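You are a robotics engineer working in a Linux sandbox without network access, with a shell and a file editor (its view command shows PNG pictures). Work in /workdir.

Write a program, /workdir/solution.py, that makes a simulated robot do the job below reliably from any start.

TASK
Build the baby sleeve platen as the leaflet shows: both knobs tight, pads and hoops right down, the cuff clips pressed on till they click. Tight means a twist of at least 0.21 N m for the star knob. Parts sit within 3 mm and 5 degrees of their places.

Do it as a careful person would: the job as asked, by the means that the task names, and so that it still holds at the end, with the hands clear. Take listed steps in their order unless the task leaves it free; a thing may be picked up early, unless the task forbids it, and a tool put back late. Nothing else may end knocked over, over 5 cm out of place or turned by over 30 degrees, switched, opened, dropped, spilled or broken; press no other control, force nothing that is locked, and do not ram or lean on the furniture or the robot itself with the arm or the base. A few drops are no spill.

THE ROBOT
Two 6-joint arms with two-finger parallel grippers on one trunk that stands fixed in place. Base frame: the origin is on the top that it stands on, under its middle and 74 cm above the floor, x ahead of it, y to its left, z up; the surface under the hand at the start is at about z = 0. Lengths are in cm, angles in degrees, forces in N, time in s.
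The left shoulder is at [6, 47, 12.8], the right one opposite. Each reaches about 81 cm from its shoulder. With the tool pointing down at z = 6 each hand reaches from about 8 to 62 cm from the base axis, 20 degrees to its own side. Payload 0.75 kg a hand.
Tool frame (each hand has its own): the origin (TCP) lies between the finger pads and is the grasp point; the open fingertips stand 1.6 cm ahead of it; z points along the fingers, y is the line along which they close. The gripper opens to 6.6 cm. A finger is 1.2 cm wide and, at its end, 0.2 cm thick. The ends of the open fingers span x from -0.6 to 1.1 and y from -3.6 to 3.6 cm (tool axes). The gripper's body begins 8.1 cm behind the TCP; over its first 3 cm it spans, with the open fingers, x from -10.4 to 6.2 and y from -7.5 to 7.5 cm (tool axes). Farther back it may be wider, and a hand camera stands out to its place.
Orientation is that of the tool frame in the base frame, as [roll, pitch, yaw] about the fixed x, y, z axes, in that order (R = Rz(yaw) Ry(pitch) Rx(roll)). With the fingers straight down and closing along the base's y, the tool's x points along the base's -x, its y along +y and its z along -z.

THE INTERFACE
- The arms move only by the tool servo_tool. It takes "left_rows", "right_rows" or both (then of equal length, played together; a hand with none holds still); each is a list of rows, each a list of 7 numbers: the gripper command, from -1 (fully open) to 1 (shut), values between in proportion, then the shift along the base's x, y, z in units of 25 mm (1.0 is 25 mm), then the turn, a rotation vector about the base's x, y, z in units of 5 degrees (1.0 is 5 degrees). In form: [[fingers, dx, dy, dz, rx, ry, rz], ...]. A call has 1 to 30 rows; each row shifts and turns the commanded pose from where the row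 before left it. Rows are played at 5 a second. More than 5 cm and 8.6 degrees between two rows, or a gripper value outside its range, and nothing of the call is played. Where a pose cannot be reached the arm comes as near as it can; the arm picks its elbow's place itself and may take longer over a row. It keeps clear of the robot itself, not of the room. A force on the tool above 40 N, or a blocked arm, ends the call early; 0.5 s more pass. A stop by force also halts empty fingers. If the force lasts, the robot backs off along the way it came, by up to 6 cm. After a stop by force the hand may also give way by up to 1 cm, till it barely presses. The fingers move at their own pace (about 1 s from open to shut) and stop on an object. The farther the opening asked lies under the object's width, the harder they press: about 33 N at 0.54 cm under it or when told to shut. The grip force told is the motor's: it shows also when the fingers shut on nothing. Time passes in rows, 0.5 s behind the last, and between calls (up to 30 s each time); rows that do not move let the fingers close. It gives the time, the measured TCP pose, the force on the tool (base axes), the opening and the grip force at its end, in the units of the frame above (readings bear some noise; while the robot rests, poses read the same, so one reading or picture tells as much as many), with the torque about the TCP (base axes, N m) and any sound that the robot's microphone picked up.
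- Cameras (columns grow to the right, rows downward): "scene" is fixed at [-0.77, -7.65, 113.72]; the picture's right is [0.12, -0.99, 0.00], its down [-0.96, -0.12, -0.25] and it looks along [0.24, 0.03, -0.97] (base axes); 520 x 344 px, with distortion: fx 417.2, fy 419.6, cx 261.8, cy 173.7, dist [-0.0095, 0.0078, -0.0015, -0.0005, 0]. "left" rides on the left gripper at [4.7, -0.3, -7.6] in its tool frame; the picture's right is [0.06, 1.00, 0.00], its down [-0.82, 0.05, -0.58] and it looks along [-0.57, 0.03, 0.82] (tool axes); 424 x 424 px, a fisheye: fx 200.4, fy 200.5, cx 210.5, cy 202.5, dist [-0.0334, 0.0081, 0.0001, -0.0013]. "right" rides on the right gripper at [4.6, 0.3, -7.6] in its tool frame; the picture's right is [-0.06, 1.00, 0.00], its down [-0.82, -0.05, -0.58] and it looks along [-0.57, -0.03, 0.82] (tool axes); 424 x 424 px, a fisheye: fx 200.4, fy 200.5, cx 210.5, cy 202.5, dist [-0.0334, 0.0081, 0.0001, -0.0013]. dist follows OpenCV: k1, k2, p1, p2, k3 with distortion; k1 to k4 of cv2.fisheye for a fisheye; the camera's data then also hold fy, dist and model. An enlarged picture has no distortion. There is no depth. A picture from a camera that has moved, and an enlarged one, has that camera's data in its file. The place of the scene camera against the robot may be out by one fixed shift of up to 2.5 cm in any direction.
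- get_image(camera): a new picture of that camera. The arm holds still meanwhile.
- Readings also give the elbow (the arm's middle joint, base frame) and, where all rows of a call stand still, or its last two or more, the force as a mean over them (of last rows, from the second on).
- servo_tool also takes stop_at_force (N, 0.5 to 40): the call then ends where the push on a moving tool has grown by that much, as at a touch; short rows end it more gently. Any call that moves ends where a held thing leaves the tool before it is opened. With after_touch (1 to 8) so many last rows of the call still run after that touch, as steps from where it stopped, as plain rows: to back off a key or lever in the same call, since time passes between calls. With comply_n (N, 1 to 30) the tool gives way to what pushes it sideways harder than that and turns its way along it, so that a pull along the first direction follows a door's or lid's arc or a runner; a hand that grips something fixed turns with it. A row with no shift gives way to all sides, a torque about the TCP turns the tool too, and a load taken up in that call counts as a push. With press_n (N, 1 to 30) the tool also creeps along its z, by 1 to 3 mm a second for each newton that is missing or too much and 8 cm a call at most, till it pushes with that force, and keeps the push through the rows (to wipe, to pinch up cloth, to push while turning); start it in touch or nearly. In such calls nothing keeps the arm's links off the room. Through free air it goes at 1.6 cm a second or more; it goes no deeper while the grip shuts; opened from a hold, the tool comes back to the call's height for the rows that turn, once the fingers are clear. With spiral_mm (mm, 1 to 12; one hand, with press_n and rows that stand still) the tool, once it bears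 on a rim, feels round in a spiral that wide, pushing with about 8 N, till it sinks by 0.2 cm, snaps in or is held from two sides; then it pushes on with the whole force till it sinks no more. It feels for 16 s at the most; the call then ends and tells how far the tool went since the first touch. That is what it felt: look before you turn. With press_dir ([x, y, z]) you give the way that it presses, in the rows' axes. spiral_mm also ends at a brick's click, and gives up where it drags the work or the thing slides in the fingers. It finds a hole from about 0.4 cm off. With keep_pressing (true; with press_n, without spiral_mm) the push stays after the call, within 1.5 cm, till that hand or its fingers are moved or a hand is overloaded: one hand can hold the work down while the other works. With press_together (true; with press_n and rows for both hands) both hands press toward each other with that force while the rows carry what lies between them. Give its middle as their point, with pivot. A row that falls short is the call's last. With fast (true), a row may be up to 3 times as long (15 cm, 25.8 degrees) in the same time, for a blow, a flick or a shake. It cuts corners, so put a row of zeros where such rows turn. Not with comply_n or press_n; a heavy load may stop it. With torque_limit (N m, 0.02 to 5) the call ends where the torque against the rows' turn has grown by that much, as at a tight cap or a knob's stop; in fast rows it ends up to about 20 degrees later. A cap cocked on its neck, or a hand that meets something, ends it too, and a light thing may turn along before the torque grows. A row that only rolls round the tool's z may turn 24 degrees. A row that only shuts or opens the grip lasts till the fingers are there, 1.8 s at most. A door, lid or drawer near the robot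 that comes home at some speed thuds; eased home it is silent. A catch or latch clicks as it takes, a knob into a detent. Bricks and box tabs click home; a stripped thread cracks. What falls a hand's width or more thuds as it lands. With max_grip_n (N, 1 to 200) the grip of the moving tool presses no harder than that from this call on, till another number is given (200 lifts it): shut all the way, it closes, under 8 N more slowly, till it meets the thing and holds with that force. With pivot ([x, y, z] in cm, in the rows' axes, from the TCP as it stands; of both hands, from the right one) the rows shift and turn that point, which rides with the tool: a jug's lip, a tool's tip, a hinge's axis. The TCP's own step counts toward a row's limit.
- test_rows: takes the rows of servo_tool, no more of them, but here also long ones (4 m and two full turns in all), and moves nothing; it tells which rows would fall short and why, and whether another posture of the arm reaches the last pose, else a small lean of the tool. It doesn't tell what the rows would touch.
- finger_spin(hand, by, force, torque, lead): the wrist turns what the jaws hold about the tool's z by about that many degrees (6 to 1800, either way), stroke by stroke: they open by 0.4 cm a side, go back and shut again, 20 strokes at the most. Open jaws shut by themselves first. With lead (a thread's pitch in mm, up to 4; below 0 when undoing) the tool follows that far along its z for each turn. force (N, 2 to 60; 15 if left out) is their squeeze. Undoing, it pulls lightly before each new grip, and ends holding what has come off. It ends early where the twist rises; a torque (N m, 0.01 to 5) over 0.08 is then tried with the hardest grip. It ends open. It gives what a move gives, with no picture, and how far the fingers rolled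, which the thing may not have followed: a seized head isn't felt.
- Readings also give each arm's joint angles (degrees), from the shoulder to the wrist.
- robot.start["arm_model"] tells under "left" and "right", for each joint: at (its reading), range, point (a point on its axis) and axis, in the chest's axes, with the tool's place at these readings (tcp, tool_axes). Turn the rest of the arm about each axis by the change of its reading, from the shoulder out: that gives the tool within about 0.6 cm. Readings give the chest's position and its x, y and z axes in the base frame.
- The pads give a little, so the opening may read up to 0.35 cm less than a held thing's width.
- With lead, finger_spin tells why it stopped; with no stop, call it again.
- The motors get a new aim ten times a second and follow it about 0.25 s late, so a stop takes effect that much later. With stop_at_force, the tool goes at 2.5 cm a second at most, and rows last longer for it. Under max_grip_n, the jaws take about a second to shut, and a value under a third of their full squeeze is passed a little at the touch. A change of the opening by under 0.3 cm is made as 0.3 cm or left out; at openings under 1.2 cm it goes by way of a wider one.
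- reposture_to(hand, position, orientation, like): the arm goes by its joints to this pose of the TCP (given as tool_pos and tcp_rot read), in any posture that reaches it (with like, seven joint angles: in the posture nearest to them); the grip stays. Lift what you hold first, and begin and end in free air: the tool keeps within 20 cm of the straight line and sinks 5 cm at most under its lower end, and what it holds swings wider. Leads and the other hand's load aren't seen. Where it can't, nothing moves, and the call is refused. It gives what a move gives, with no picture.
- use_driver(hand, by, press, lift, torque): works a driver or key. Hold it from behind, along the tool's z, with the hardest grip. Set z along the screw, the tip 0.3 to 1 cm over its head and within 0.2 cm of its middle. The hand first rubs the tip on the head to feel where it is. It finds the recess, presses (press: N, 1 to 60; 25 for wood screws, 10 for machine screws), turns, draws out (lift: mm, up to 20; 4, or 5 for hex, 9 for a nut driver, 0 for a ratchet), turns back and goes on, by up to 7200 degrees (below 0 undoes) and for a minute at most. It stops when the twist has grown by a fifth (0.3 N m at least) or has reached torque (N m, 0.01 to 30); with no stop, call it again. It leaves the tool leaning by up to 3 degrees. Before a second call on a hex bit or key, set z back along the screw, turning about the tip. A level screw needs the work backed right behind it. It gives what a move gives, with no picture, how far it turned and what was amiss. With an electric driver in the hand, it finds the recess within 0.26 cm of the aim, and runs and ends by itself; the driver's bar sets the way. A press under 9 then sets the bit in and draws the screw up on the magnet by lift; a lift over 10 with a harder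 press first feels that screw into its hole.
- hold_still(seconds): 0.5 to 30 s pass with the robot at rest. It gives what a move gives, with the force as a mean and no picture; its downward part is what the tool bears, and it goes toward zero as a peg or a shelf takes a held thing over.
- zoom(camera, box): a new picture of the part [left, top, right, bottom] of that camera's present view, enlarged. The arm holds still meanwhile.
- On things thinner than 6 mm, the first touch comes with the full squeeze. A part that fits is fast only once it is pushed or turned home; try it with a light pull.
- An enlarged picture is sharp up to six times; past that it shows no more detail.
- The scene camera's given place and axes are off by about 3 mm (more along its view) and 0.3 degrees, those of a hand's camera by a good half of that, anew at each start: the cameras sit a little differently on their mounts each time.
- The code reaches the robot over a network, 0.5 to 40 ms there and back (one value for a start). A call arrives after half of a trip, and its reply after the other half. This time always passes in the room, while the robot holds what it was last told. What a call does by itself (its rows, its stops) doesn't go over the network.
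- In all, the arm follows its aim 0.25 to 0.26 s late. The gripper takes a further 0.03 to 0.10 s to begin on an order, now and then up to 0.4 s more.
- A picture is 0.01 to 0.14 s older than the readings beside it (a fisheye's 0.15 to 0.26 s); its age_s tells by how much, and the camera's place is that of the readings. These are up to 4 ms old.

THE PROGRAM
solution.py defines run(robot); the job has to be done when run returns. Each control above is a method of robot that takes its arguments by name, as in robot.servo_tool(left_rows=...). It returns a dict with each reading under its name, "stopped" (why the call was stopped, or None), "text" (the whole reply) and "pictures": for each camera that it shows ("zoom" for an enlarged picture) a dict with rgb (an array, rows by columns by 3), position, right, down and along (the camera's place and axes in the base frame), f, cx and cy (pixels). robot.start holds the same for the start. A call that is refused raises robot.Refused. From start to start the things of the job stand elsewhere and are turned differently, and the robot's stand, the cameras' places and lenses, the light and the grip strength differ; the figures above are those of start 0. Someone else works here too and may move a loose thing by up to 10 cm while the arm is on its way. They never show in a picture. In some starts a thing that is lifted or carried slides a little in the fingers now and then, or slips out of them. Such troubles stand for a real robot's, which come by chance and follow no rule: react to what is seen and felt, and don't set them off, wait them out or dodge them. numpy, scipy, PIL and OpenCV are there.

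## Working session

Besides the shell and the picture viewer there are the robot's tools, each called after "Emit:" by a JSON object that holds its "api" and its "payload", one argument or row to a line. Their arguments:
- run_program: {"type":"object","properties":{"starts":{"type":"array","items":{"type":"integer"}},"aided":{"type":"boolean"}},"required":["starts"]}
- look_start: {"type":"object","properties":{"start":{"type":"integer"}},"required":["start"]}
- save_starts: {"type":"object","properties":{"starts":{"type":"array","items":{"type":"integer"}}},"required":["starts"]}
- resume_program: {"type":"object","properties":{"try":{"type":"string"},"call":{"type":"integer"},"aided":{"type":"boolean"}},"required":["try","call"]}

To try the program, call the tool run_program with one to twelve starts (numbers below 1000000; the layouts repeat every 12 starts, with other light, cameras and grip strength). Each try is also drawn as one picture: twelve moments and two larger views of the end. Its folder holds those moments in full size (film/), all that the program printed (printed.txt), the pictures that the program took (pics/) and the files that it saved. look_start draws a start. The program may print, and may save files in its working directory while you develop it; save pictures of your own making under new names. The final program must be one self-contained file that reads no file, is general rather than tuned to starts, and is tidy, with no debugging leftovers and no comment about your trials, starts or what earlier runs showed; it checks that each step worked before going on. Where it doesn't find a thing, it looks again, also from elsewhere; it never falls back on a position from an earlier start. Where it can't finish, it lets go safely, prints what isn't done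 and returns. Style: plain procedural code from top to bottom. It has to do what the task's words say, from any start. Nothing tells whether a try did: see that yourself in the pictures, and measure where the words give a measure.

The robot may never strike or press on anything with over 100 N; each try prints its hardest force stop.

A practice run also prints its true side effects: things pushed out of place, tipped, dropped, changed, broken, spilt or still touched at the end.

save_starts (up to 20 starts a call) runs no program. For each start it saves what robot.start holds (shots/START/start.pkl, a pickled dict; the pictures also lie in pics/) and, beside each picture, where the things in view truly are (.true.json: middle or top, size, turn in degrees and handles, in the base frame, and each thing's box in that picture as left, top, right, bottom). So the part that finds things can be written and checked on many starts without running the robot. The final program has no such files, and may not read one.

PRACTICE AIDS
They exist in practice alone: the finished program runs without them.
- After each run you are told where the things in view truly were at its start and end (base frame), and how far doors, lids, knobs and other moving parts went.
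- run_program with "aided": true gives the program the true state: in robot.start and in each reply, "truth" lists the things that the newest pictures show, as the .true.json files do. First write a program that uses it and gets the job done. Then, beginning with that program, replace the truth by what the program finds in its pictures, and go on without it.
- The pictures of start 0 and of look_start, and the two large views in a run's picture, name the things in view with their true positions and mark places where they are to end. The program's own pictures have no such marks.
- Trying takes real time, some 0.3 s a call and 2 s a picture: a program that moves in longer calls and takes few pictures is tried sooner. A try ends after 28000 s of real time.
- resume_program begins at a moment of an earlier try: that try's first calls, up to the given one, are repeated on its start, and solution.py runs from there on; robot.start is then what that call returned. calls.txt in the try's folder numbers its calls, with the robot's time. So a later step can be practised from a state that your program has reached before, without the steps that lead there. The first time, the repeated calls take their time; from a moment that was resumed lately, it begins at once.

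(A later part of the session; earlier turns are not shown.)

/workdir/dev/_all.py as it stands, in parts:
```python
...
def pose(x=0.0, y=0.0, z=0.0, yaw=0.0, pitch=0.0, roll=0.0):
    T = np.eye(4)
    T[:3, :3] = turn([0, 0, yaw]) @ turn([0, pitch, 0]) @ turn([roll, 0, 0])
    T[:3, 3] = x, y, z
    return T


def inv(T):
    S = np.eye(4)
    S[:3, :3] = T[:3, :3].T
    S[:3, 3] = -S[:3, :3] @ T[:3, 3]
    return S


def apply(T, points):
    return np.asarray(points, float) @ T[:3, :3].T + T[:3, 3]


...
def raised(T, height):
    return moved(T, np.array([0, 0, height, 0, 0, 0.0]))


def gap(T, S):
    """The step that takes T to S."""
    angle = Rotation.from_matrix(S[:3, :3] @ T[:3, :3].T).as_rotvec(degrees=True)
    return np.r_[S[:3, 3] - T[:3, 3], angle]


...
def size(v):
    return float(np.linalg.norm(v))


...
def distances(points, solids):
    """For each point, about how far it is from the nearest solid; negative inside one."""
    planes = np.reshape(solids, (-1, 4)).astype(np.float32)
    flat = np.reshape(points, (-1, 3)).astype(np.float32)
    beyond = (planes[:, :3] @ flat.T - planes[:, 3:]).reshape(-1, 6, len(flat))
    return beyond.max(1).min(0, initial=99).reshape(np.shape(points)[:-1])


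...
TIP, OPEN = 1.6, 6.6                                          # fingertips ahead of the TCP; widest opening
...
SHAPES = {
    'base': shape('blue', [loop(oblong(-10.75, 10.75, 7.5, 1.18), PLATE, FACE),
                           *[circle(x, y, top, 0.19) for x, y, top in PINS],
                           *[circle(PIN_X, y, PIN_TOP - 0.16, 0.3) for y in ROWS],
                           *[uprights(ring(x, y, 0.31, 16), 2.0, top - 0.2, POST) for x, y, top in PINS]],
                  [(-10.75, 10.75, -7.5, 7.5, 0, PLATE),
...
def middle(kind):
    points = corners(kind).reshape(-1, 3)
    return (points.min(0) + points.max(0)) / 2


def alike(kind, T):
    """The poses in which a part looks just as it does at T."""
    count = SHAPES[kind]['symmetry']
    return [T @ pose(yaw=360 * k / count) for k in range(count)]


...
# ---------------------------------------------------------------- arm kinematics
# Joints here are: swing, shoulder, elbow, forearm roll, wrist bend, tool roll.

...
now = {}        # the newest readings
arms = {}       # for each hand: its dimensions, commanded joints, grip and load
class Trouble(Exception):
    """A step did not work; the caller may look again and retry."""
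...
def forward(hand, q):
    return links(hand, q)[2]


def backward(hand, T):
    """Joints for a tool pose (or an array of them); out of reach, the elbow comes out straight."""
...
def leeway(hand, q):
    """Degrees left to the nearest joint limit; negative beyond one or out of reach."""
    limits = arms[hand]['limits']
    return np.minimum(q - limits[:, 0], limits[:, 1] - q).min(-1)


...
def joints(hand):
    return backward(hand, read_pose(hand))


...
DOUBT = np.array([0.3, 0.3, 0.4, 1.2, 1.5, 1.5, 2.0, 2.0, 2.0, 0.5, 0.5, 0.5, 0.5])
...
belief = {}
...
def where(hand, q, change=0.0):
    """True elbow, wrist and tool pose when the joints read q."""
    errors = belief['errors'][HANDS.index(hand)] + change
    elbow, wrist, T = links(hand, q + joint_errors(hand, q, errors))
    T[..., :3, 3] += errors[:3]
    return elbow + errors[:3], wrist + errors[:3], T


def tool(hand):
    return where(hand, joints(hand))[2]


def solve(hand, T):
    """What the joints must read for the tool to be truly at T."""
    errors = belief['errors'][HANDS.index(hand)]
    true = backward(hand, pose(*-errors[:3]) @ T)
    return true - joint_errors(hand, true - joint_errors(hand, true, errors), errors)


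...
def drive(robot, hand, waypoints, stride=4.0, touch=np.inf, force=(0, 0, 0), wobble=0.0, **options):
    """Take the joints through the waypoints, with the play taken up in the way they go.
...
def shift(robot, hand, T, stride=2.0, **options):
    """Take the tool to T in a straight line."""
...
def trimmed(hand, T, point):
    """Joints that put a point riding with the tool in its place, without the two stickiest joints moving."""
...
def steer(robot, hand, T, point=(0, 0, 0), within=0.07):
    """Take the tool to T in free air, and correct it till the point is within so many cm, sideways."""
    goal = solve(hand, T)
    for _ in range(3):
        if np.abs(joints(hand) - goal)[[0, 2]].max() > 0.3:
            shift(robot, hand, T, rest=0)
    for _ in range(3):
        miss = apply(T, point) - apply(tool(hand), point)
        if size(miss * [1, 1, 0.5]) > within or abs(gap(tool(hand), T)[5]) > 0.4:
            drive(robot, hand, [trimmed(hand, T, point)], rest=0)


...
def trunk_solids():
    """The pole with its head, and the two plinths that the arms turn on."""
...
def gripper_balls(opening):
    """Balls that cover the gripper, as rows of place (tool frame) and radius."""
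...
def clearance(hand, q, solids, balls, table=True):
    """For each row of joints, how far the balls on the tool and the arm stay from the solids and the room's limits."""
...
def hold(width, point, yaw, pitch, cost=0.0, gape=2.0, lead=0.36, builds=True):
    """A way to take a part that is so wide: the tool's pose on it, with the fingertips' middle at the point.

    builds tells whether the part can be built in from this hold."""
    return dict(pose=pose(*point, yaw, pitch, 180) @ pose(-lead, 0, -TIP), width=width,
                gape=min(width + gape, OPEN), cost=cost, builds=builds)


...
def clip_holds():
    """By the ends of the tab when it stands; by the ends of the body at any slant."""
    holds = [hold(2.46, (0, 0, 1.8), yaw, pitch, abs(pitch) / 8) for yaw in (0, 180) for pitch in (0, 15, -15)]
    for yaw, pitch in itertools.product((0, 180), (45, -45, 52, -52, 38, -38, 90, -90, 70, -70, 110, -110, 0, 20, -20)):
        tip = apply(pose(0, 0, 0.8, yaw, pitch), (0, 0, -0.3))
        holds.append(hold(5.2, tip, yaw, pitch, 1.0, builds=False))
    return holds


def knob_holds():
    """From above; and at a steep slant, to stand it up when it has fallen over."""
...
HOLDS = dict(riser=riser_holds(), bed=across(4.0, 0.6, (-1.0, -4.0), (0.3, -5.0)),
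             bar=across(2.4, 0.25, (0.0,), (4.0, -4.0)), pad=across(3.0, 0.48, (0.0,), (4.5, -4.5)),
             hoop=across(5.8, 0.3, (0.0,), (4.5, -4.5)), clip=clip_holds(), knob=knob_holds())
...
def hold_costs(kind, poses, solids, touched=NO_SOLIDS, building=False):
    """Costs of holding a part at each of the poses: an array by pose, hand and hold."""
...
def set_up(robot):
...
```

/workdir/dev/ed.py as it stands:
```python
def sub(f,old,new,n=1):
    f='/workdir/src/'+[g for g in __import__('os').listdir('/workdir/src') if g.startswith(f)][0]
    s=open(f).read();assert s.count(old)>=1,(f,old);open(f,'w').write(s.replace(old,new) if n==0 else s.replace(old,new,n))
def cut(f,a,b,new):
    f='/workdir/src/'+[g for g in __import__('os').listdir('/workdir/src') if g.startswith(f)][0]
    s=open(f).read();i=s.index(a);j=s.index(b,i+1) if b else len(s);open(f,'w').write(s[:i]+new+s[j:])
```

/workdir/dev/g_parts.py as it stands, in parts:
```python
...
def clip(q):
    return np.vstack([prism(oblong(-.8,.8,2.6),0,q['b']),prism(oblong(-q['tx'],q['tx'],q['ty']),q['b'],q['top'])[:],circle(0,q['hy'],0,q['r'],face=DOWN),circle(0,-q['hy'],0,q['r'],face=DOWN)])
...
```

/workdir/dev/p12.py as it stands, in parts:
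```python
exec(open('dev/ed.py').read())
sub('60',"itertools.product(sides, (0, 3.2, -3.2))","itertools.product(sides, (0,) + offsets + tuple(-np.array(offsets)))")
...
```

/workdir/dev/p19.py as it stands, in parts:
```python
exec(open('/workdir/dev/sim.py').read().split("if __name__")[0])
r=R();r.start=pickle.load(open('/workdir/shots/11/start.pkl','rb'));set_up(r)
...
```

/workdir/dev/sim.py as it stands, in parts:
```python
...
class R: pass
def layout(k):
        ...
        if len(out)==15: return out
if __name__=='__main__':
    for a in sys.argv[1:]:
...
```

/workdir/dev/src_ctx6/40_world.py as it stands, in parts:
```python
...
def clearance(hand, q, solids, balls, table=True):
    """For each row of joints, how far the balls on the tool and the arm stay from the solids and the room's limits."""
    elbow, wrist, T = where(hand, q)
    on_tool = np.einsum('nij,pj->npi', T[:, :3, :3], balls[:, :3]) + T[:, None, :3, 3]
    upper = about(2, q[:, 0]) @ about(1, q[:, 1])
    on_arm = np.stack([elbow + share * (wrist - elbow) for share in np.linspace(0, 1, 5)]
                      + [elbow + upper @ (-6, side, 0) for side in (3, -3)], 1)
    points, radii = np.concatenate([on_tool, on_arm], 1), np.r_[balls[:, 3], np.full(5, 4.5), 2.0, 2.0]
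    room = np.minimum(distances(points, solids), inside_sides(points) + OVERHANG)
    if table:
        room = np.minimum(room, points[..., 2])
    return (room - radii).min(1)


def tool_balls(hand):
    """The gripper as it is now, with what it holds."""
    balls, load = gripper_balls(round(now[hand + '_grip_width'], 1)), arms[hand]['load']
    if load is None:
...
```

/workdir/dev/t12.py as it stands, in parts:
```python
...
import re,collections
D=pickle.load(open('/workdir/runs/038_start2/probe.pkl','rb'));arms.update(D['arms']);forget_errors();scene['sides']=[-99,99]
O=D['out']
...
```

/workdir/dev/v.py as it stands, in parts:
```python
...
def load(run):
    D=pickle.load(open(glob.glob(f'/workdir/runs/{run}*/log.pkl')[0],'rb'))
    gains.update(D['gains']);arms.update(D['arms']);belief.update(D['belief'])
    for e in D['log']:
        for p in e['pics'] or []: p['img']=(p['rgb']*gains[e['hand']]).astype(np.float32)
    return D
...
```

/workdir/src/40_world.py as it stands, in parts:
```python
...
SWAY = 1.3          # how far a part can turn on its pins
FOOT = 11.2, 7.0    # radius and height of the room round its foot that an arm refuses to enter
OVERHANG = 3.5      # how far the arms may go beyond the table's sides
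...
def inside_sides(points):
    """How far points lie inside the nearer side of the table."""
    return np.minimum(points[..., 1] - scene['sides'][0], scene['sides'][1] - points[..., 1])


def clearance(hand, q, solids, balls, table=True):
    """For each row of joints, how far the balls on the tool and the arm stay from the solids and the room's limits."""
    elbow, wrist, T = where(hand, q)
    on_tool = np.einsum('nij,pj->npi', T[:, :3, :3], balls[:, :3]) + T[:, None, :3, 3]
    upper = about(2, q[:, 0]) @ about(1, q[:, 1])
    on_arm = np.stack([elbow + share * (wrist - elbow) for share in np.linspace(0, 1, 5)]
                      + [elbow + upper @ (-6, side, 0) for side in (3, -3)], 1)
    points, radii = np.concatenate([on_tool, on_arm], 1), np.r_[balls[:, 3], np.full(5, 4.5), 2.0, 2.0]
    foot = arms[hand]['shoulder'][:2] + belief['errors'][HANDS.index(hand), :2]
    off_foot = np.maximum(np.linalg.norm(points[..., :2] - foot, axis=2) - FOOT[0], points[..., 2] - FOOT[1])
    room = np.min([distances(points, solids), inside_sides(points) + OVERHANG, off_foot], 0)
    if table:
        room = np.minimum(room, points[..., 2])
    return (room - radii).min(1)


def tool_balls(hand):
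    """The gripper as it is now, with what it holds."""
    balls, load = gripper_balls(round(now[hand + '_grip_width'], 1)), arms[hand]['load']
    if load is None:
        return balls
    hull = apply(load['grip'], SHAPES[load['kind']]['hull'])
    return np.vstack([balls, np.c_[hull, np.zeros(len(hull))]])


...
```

```bash
cd /workdir && cat > dev/p20.py <<'EOF'
exec(open('/workdir/dev/sim.py').read().split("if __name__")[0])
import re
r=R();r.start=pickle.load(open('/workdir/shots/2/start.pkl','rb'));set_up(r)
D=pickle.load(open('/workdir/runs/038_start2/probe.pkl','rb'))
rows=[]
import collections
print(collections.Counter(re.sub(r'[\d.]+','N',t)[:150] for h,q,t in D['out']).most_common(4))
X=[]
for h,q,t in D['out']:
    ref='body' in t
    s=arms[h]['shoulder'];T=forward(h,q);over=backward(h,raised(T,8))
    room=min(clearance(h,q[None],trunk_solids(),gripper_balls(6.6),table=False)[0],clearance(h,over[None],trunk_solids(),gripper_balls(6.6))[0]-1)
    X.append((h,q,ref,room,t))
bad=[x for x in X if x[2] and x[3]>.2];print(len(X),sum(x[2] for x in X),len(bad),sum((not x[2]) and x[3]<=.2 for x in X))
for h,q,ref,room,t in bad[:45]:
    s=arms[h]['shoulder'];T=forward(h,q);P=apply(T,gripper_balls(6.6)[:,:3]);rr=np.hypot(*(P-s)[:,:2].T);k=rr.argmin()
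    print(h[0],q.round().astype(int),round(room,1),'r',rr[k].round(1),P[k,2].round(1),gripper_balls(6.6)[k,:3],'trunk',np.hypot(*P[:,:2].T).min().round(),re.findall(r'rows? \d+[^(:]*',t)[:1])
EOF
python3 dev/p20.py
```

```text
[('every row is in reach', 1288), ("right hand would fall short: row N (row N: the arm would meet the robot's body; short by N cm and N degrees; no clear posture reaches the last pose fr", 34), ("left hand would fall short: row N (row N: the arm would meet the robot's body; short by N cm and N degrees; no clear posture reaches the last pose fro", 21), ("right hand would fall short: row N, N (row N: the arm would meet the robot's body; short by N cm and N degrees; no clear posture reaches the last pose", 19)]
1400 103 13 118
l [ -22  -17  150   13   58 -139] 0.3 r 9.7 11.5 [-2.5  7.5 -7.6] trunk 41.0 ['row 23 ']
l [-28 -16 151 -17  53 -54] 0.4 r 9.8 11.0 [ 2.5  7.5 -7.6] trunk 36.0 ['row 23 ']
l [-74  16 109 -62  47 102] 0.8 r 35.4 15.1 [  2.5  -7.5 -11. ] trunk 3.0 ['row 23 ']
l [-12  -5 137 -11  90 168] 0.2 r 10.8 7.5 [-0.1 -3.5  1.6] trunk 40.0 ['row 23 ']
l [ -4 -32 147  -3  80 -10] 0.5 r 7.2 18.1 [ 5.9  1.2 -7.4] trunk 42.0 ['row 23 ']
l [-72  -5 140  23  89  22] 0.6 r 10.4 9.0 [ 1.  -3.7  0.8] trunk 23.0 ['row 23 ']
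l [-14 -19 143  18  81  31] 0.6 r 9.7 16.9 [ 2.5 -7.5 -7.6] trunk 44.0 ['row 23 ']
r [-20 -17 148 -11  61 -33] 0.2 r 10.6 12.2 [ 2.5  7.5 -7.6] trunk 51.0 ['row 23 ']
r [ -1 -10 142 -26  83 -30] 0.7 r 10.4 15.8 [ 2.5  7.5 -7.6] trunk 49.0 ['row 23 ']
r [-47 -34 148   1  81   3] 0.5 r 6.5 18.3 [ 5.9 -1.2 -7.4] trunk 52.0 ['row 23 ']
r [ 60 -20 153   0  48 104] 0.5 r 9.5 13.9 [ -2.5  -7.5 -11. ] trunk 29.0 ['row 23 ']
r [ 22  -3 136 -11  93 169] 0.3 r 9.8 8.0 [-0.1 -3.5  1.6] trunk 40.0 ['row 23 ']
r [  71   21  114   71   43 -116] 0.7 r 34.4 9.4 [  2.5   7.5 -11. ] trunk 5.0 ['row 23 ']
```

```bash
cd /workdir && cat > dev/p21.py <<'EOF'
exec(open('/workdir/dev/sim.py').read().split("if __name__")[0])
import re
r=R();r.start=pickle.load(open('/workdir/shots/2/start.pkl','rb'));set_up(r)
D=pickle.load(open('/workdir/runs/038_start2/probe.pkl','rb'))
B=gripper_balls(6.6);X=[];Y=[];Q=[]
for h,q,t in D['out']:
    T=forward(h,q);P=apply(T,B[:,:3])
    if np.hypot(*P[:,:2].T).min()<9: continue
    s=arms[h]['shoulder']
    if 'body' in t and 'row 23' not in t and ', 23' not in t and '23 (' not in t: continue
    X.append(pose(yaw=-q[0])@pose(*-s[:2])@T);Y.append('body' in t);Q.append(q)
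X=np.array(X);Y=np.array(Y);print(len(Y),Y.sum())
from scipy.optimize import differential_evolution
def room(p,X,pts):
    P=np.einsum('nij,pj->npi',X[:,:3,:3],pts[:,:3])+X[:,None,:3,3]
    rr=np.hypot(P[...,0],P[...,1])
    d=np.minimum(np.hypot(rr,np.maximum(P[...,2]-p[1],0))-p[0], np.hypot(rr,np.maximum(P[...,2]-p[3],0))-p[2])
    return (d-pts[:,3]).min(1)
def loss(p,pts=B):
    m=room(p,X,pts);return np.sum(np.log1p(np.exp(np.clip(np.where(Y,m,-m)*4,-30,30)))*np.where(Y,2,1))
o=differential_evolution(loss,[(5,14),(-3,15),(3,12),(5,30)],seed=0,maxiter=40,popsize=8,tol=.01);m=room(o.x,X,B)
print(o.x,o.fun,((m>0)&Y).sum(),((m<0)&~Y).sum(),np.sort(m[Y])[-8:],np.sort(m[~Y])[:8])
for q in ([45,-2,133,6,93,8],[45,8,133,7,87,9],[45,-6,135,6,88,10],[45,2,136,6,83,9]):
    print(room(o.x,(pose(yaw=-q[0])@pose(-6,47)@forward('right',np.array(q,float)))[None],B))
EOF
python3 dev/p21.py
```

```text
1349 97
[13.5 -1.   4.7  5.8] 108.50971350219288 11 24 [0.2 0.2 0.3 0.3 0.3 0.3 0.5 1. ] [-1.6 -1.5 -1.3 -1.3 -1.1 -0.7 -0.5 -0.5]
[1.5]
[-0.3]
[1.3]
[-0.4]
```

```bash
cd /workdir && cat > /tmp/e4.py <<'EOF'
exec(open('dev/ed.py').read())
sub('40','''FOOT = 11.2, 7.0    # radius and height of the room round its foot that an arm refuses to enter''','''FOOT = 13.0         # radius of the ball round its foot that an arm refuses to enter''')
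cut('40','''    on_tool = np.einsum''','''    upper = about''','''    on_tool, as_read = (np.einsum('nij,pj->npi', S[:, :3, :3], balls[:, :3]) + S[:, None, :3, 3] for S in (T, forward(hand, q)))
''')
cut('40','''    foot = arms[hand]''','''def tool_balls''','''    room = np.minimum(distances(points, solids), inside_sides(points) + OVERHANG)
    off_foot = np.linalg.norm(as_read - [*arms[hand]['shoulder'][:2], -1], axis=2) - FOOT
    room[:, :len(balls)] = np.minimum(room[:, :len(balls)], off_foot + 99 * (np.arange(len(balls)) >= len(gripper_balls(OPEN))))
    if table:
        room = np.minimum(room, points[..., 2])
    return (room - radii).min(1)


''')
sub('40','''    room[:, :len(balls)] = np.minimum(room[:, :len(balls)], off_foot + 99 * (np.arange(len(balls)) >= len(gripper_balls(OPEN))))
    if table:
        room = np.minimum(room, points[..., 2])
    return (room - radii).min(1)
''','''    if table:
        room = np.minimum(room, points[..., 2])
    return np.minimum((room - radii).min(1), (off_foot - balls[:, 3])[:, :len(gripper_balls(OPEN))].min(1))
''')
sub('30','''        if np.abs(joints(hand) - goal)[[0, 2]].max() > 0.3:
            shift(robot, hand, T, rest=0)
''','''        if np.abs(joints(hand) - goal)[[0, 2]].max() > 0.3 and shift(robot, hand, T, rest=0):
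            raise Trouble(now['stopped'])
    if np.abs(joints(hand) - goal)[[0, 2]].max() > 1.8:
        raise Trouble("the %s arm won't go where it is sent" % hand)
''')
sub('30','''        if size(miss * [1, 1, 0.5]) > within or abs(gap(tool(hand), T)[5]) > 0.4:
            drive(robot, hand, [trimmed(hand, T, point)], rest=0)
''','''        if size(miss * [1, 1, 0.5]) < within and abs(gap(tool(hand), T)[5]) < 0.4:
            break
        if drive(robot, hand, [trimmed(hand, T, point)], rest=0):
            raise Trouble(now['stopped'])
''')
sub('60','''    """By the ends of the tab when it stands; by the ends of the body at any slant."""''','''    """By the ends of the tab when it stands; by the ends of the body at any slant; and across one end, to move it."""''')
sub('60','''        holds.append(hold(5.2, tip, yaw, pitch, 1.0, builds=False))
''','''        holds.append(hold(5.2, tip, yaw, pitch, 1.0, builds=False))
    for rest, end, yaw, pitch in itertools.product((pose(), *alike('clip', SHAPES['clip']['rests'][1])), (2, -2), (90, -90), (0, 35, -35)):
        way = hold(1.6, apply(rest, (0, end, 0.8)) * (1, 1, 0) + (0, 0, 0.5), yaw, pitch, 5.0, builds=False)
        holds.append(dict(way, pose=inv(rest) @ way['pose']))
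''')
EOF
python3 /tmp/e4.py; sed -n '/^def clearance/,/^def tool_balls/p' src/40_world.py; cat > dev/p22.py <<'EOF'
exec(open('/workdir/dev/sim.py').read().split("if __name__")[0])
r=R();r.start=pickle.load(open('/workdir/shots/11/start.pkl','rb'));set_up(r)
rng=np.random.default_rng(0)
S=[S for k,S in layout(11) if k=='clip' and S[1,3]<0][0]
for n in range(12):
    belief['errors']=rng.normal(size=(2,13))*DOUBT*np.r_[1,1,1,.7,.7,.7,1,1,1,.5,.5,.5,.5]
    c=hold_costs('clip',S,trunk_solids())[0,1];print(c[:36].min().round(1),c[:36].argmin(),c[36:].min().round(1),36+c[36:].argmin(),end=' | ')
EOF
python3 dev/p22.py
```

```text
def clearance(hand, q, solids, balls, table=True):
    """For each row of joints, how far the balls on the tool and the arm stay from the solids and the room's limits."""
    elbow, wrist, T = where(hand, q)
    on_tool, as_read = (np.einsum('nij,pj->npi', S[:, :3, :3], balls[:, :3]) + S[:, None, :3, 3] for S in (T, forward(hand, q)))
    upper = about(2, q[:, 0]) @ about(1, q[:, 1])
    on_arm = np.stack([elbow + share * (wrist - elbow) for share in np.linspace(0, 1, 5)]
                      + [elbow + upper @ (-6, side, 0) for side in (3, -3)], 1)
    points, radii = np.concatenate([on_tool, on_arm], 1), np.r_[balls[:, 3], np.full(5, 4.5), 2.0, 2.0]
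    room = np.minimum(distances(points, solids), inside_sides(points) + OVERHANG)
    off_foot = np.linalg.norm(as_read - [*arms[hand]['shoulder'][:2], -1], axis=2) - FOOT
    if table:
        room = np.minimum(room, points[..., 2])
    return np.minimum((room - radii).min(1), (off_foot - balls[:, 3])[:, :len(gripper_balls(OPEN))].min(1))


def tool_balls(hand):
inf 0 inf 36 | inf 0 inf 36 | inf 0 inf 36 | inf 0 inf 36 | inf 0 inf 36 | inf 0 inf 36 | inf 0 inf 36 | inf 0 inf 36 | 3.2 21 inf 36 | inf 0 inf 36 | inf 0 inf 36 | inf 0 inf 36 | 
```

```bash
cd /workdir && cat > dev/p22.py <<'EOF'
exec(open('/workdir/dev/sim.py').read().split("if __name__")[0])
r=R();r.start=pickle.load(open('/workdir/shots/11/start.pkl','rb'));set_up(r)
S=[S for k,S in layout(11) if k=='clip' and S[1,3]<0][0]
print(S.round(2),apply(S,middle('clip')),apply(S,(0,2.6,.8)),apply(S,(0,-2.6,.8)))
for k,w in enumerate(HOLDS['clip']):
    T=S@w['pose']
    if T[2,2]>-.55: continue
    q=solve('right',T);o=solve('right',raised(T,8));B=gripper_balls(w['gape'])
    f=(np.linalg.norm(apply(T,B[:,:3])-[6,-47,-1],axis=1)-B[:,3]).min()
    if min(leeway('right',q),leeway('right',o))>-3: print(k,w['width'],q.round(),'lee',leeway('right',q).round(),leeway('right',o).round(),'foot',f.round(1),'trunk',(distances(apply(T,B[:,:3]),trunk_solids())-B[:,3]).min().round(1),(distances(apply(raised(T,8),B[:,:3]),trunk_solids())-B[:,3]).min().round(1))
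EOF
python3 dev/p22.py; sed -n '/PLAN clip right 23/,/MARK/p' runs/043_start35/out.txt | grep -e steered -e closed -e width -e ' load' -e measure
```

```text
[[  0.   -0.6   0.8  12.9]
 [  0.    0.8   0.6 -36.8]
 [ -1.    0.    0.    0.8]
 [  0.    0.    0.    1. ]] [ 14.1 -36.    0.8] [ 12.2 -34.2   0.8] [ 15.1 -38.5   0.8]
9 5.2 [  44.    4.  140.    7.   73. -174.] lee -3.0 -1.0 foot 11.9 trunk 1.2 4.2
13 5.2 [  55.  -30.  161.   -0.   49. -159.] lee 12.0 12.0 foot 11.7 trunk -3.4 1.1
15 5.2 [  47.  -11.  150.    5.   61. -170.] lee 1.0 3.0 foot 11.9 trunk -1.4 3.2
17 5.2 [  78.  -48.  172.  -20.   44. -122.] lee -3.0 -3.0 foot 8.8 trunk -3.0 -1.7
21 5.2 [ 43.  12. 136.   7.  77.   5.] lee 32.0 28.0 foot 11.9 trunk 1.2 4.5
23 5.2 [ 44.   6. 139.   7.  72.   6.] lee 31.0 31.0 foot 11.9 trunk 1.2 4.2
25 5.2 [ 43.  18. 133.   7.  82.   4.] lee 33.0 24.0 foot 12.0 trunk 1.2 4.6
27 5.2 [ 54. -28. 160.  -0.  48.  20.] lee 14.0 22.0 foot 11.7 trunk -0.3 -0.1
29 5.2 [ 47. -10. 149.   5.  60.  10.] lee 25.0 29.0 foot 11.9 trunk 1.2 2.8
31 5.2 [ 75. -47. 171. -19.  42.  53.] lee 1.0 1.0 foot 9.1 trunk -2.7 -2.0
48 1.6 [ 61. -27. 159.  -0.  48. 117.] lee 15.0 15.0 foot 11.5 trunk -1.7 0.1
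50 1.6 [  8. -16. 163.  38.  56.  35.] lee 11.0 19.0 foot 8.3 trunk -2.7 -1.7
51 1.6 [ 63. -26. 159.   0.  48. -61.] lee 12.0 12.0 foot 11.6 trunk -1.2 0.1
52 1.6 [  10.  -18.  163.   39.   57. -142.] lee 11.0 20.0 foot 8.6 trunk -2.6 -2.2
54 1.6 [ 44. -31. 162.  -0.  49. 100.] lee 12.0 24.0 foot 10.3 trunk -2.4 0.1
56 1.6 [ -5. -11. 159.  31.  60.  28.] lee 15.0 23.0 foot 9.5 trunk -2.0 -0.8
57 1.6 [ 48. -30. 161.   0.  49. -76.] lee 13.0 24.0 foot 10.3 trunk -2.8 0.1
58 1.6 [  -4.  -13.  160.   31.   61. -150.] lee 14.0 23.0 foot 9.6 trunk -2.3 -1.1
  measure clip [ 0.01  0.02 -0.09  0.13 -0.    0.13] 0.8 107
```

```bash
cd /workdir && tail -n +1989 runs/043_start35/out.txt | grep -e steered -e closed -e width -e ' load' -e measure -e PLAN -e Trying -e travel| head -20 | sed -e 's/  */ /g'; grep "TRUE cuff" runs/043_start35/out.txt | sed -n '1,12p'; cat > dev/p23.py <<'EOF'
exec(open('/workdir/dev/p21.py').read().split("from scipy.opt")[0])
# low poses only: nearest fingertip radius against refusal
for lo,hi in ((0,1.5),(1.5,3),(3,5),(5,7),(7,9)):
    o=[]
    for T,y,q in zip(X,Y,Q):
        P=apply(T,B[:2*2*1+0,:3]) if 0 else apply(T,[[.36,3.4,1.6],[.36,-3.4,1.6]]);r=np.hypot(*P[:,:2].T);k=r.argmin()
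        body=apply(T,B[B[:,3]>.5,:3]);rb=np.hypot(*body[:,:2].T).min()
        if lo<=P[k,2]<hi and r[k]<14.5 and rb>12: o.append((round(r[k],1),'X' if y else '.'))
    print(lo,hi,' '.join(f'{a}{b}' for a,b in sorted(o)))
EOF
python3 dev/p23.py
```

```text
PLAN clip right 23 False [ 27. -24. 0.] 30.0 t 2207.2
 travel right [ 45. -7. 134. 6. 90. 10.] ways 1 room 0.6 0.3
 measure clip [ 0.01 0.02 -0.09 0.13 -0. 0.13] 0.8 107
 steered [ 0.02 -0.01 1.62] [-2.3 1.8 0.1]
 measure clip [ 0.02 0.04 0.08 0.05 0.26 -0.39] 0.81 105
 steered [-0.01 -0.06 0.04] [-4.8 4.6 0. ]
 measure clip [ 0.01 0.01 0. 0.05 0.15 -0.16] 0.78 102
 closed in [ 0.05 0.07 -0.02 -4.71 4.42 -0.13]
 width 5.15 33.4
 load clip [ 0.02 -0.01 0. -0.06 0.19 -0.7 ] 0.75 78 
 travel right [ 63. 24. 94. -20. 103. 158.] ways 1 room 1.0 0.5
 load clip [-0.01 0.02 0.07 0.33 0.12 -0.7 ] 0.88 92 
 steered [-0.17 -0.02 -0.08] [-0. -0.1 -0.2]
PLAN clip left 23 False [27. 36. 0.] 16.4 t 2251.4
 travel right [ 0. -20. 100. 0. 100. 0.] ways 1 room 2.8 2.0
 travel left [-68. 53. 44. -30. 39. 42.] ways 1 room 4.8 2.5
 measure clip [ 0. -0.02 0.01 -0.55 0.07 0.81] 0.88 107
 steered [-0.03 -0.11 0.11] [-0.2 0.1 0.1]
 measure clip [-0. 0.04 0.02 0.4 -0.19 0.45] 0.92 116
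 steered [-0.04 0.05 -0.05] [-0. -0. -0.2]
   TRUE cuff clip [42.8, 46.8, 0.8] -92.0 90 [0.0, 1.6]
   TRUE cuff clip [14.1, -36.0, 0.8] 34.0 90 [0.0, 1.6]
   TRUE cuff clip [18.6, 14.2, 5.8] -69.0 0 [4.4, 7.2]
   TRUE cuff clip [14.1, -36.0, 0.8] 34.0 90 [0.0, 1.6]
   TRUE cuff clip [18.6, 14.2, 5.8] -69.0 0 [4.4, 7.2]
   TRUE cuff clip [14.1, -36.0, 0.8] 34.0 90 [0.0, 1.6]
   TRUE cuff clip [18.6, 14.2, 5.8] -69.0 0 [4.4, 7.2]
   TRUE cuff clip [14.1, -36.0, 0.8] 34.0 90 [0.0, 1.6]
   TRUE cuff clip [18.6, 14.2, 5.8] -69.0 0 [4.4, 7.2]
   TRUE cuff clip [14.1, -36.0, 0.8] 34.0 90 [0.0, 1.6]
   TRUE cuff clip [18.6, 14.2, 5.8] -69.0 0 [4.4, 7.2]
   TRUE cuff clip [27.0, 17.4, 5.8] -69.0 0 [4.4, 7.2]
1349 97
0 1.5 10.6X 11.1X 13.4. 14.1. 14.4.
1.5 3 9.4X 10.8X 11.8. 12.8. 13.2. 14.0. 14.2.
3 5 8.4X 12.8. 12.8. 13.0. 13.1. 13.4. 14.0. 14.1.
5 7 10.1X 11.3X 11.7. 12.3. 12.4. 12.7. 13.4. 14.2.
7 9 10.8. 11.5. 12.4. 13.3. 13.8. 14.1. 14.1.
```

```bash
cd /workdir && wc -l src/* && grep -n "FOOT" src/* && cat build.sh && ls dev | head -100
```

```text
    81 src/00_head.py
   179 src/10_shapes.py
   355 src/20_vision.py
   292 src/30_arm.py
   204 src/40_world.py
   393 src/50_look.py
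   392 src/60_plan.py
   394 src/70_act.py
   129 src/80_job.py
  2419 total
src/40_world.py:12:FOOT = 13.0         # radius of the ball round its foot that an arm refuses to enter
src/40_world.py:143:    off_foot = np.linalg.norm(as_read - [*arms[hand]['shoulder'][:2], -1], axis=2) - FOOT
#!/bin/bash
# build.sh devfile : dev build;  build.sh : final build
cd /workdir
if [ -n "$1" ]; then cat src/[0-9]*.py dev/hook.py "$@" > solution.py; else cat src/[0-9]*.py | grep -v '# dev$' > solution.py; fi
python3 -m py_compile solution.py && python3 -m pyflakes solution.py 2>/dev/null; wc -l solution.py
_all.py
b_knob.py
b_pad.py
b_pad2.py
baseT.pkl
bedT.pkl
bundle.py
c0.py
e1.py
e10.py
e11.py
e12.py
e13.py
e14.py
e15.py
e16.py
e17.py
e18.py
e19.py
e2.py
e20.py
e3.py
e4.py
e5.py
e6.py
e7.py
e8.py
ed.py
explib.py
g_base.py
g_fing.py
g_fing2.py
g_parts.py
geo0.py
gl.py
hook.py
k0.py
mark.py
opt.py
ov0.py
ov1.py
p1.py
p10.py
p11.py
p12.py
p13.py
p14.py
p15.py
p16.py
p17.py
p18.py
p19.py
p2.py
p20.py
p21.py
p22.py
p23.py
p3.py
p4.py
p5.py
p6.py
p7.py
p8.py
p9.py
sim.py
src_ctx3
src_ctx4
src_ctx5
src_ctx6
src_ctx7
src_ctx8
state.py
sv.py
t1.py
t10.py
t11.py
t12.py
t13.py
t2.py
t3.py
t4.py
t5.py
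t6.py
t7.py
t8.py
t9.py
t_find.py
t_holes.py
t_k.py
t_stud0.png
t_stud1.png
t_wall.py
t_wall2.py
tries.py
v.py
why.py
xl.py
```

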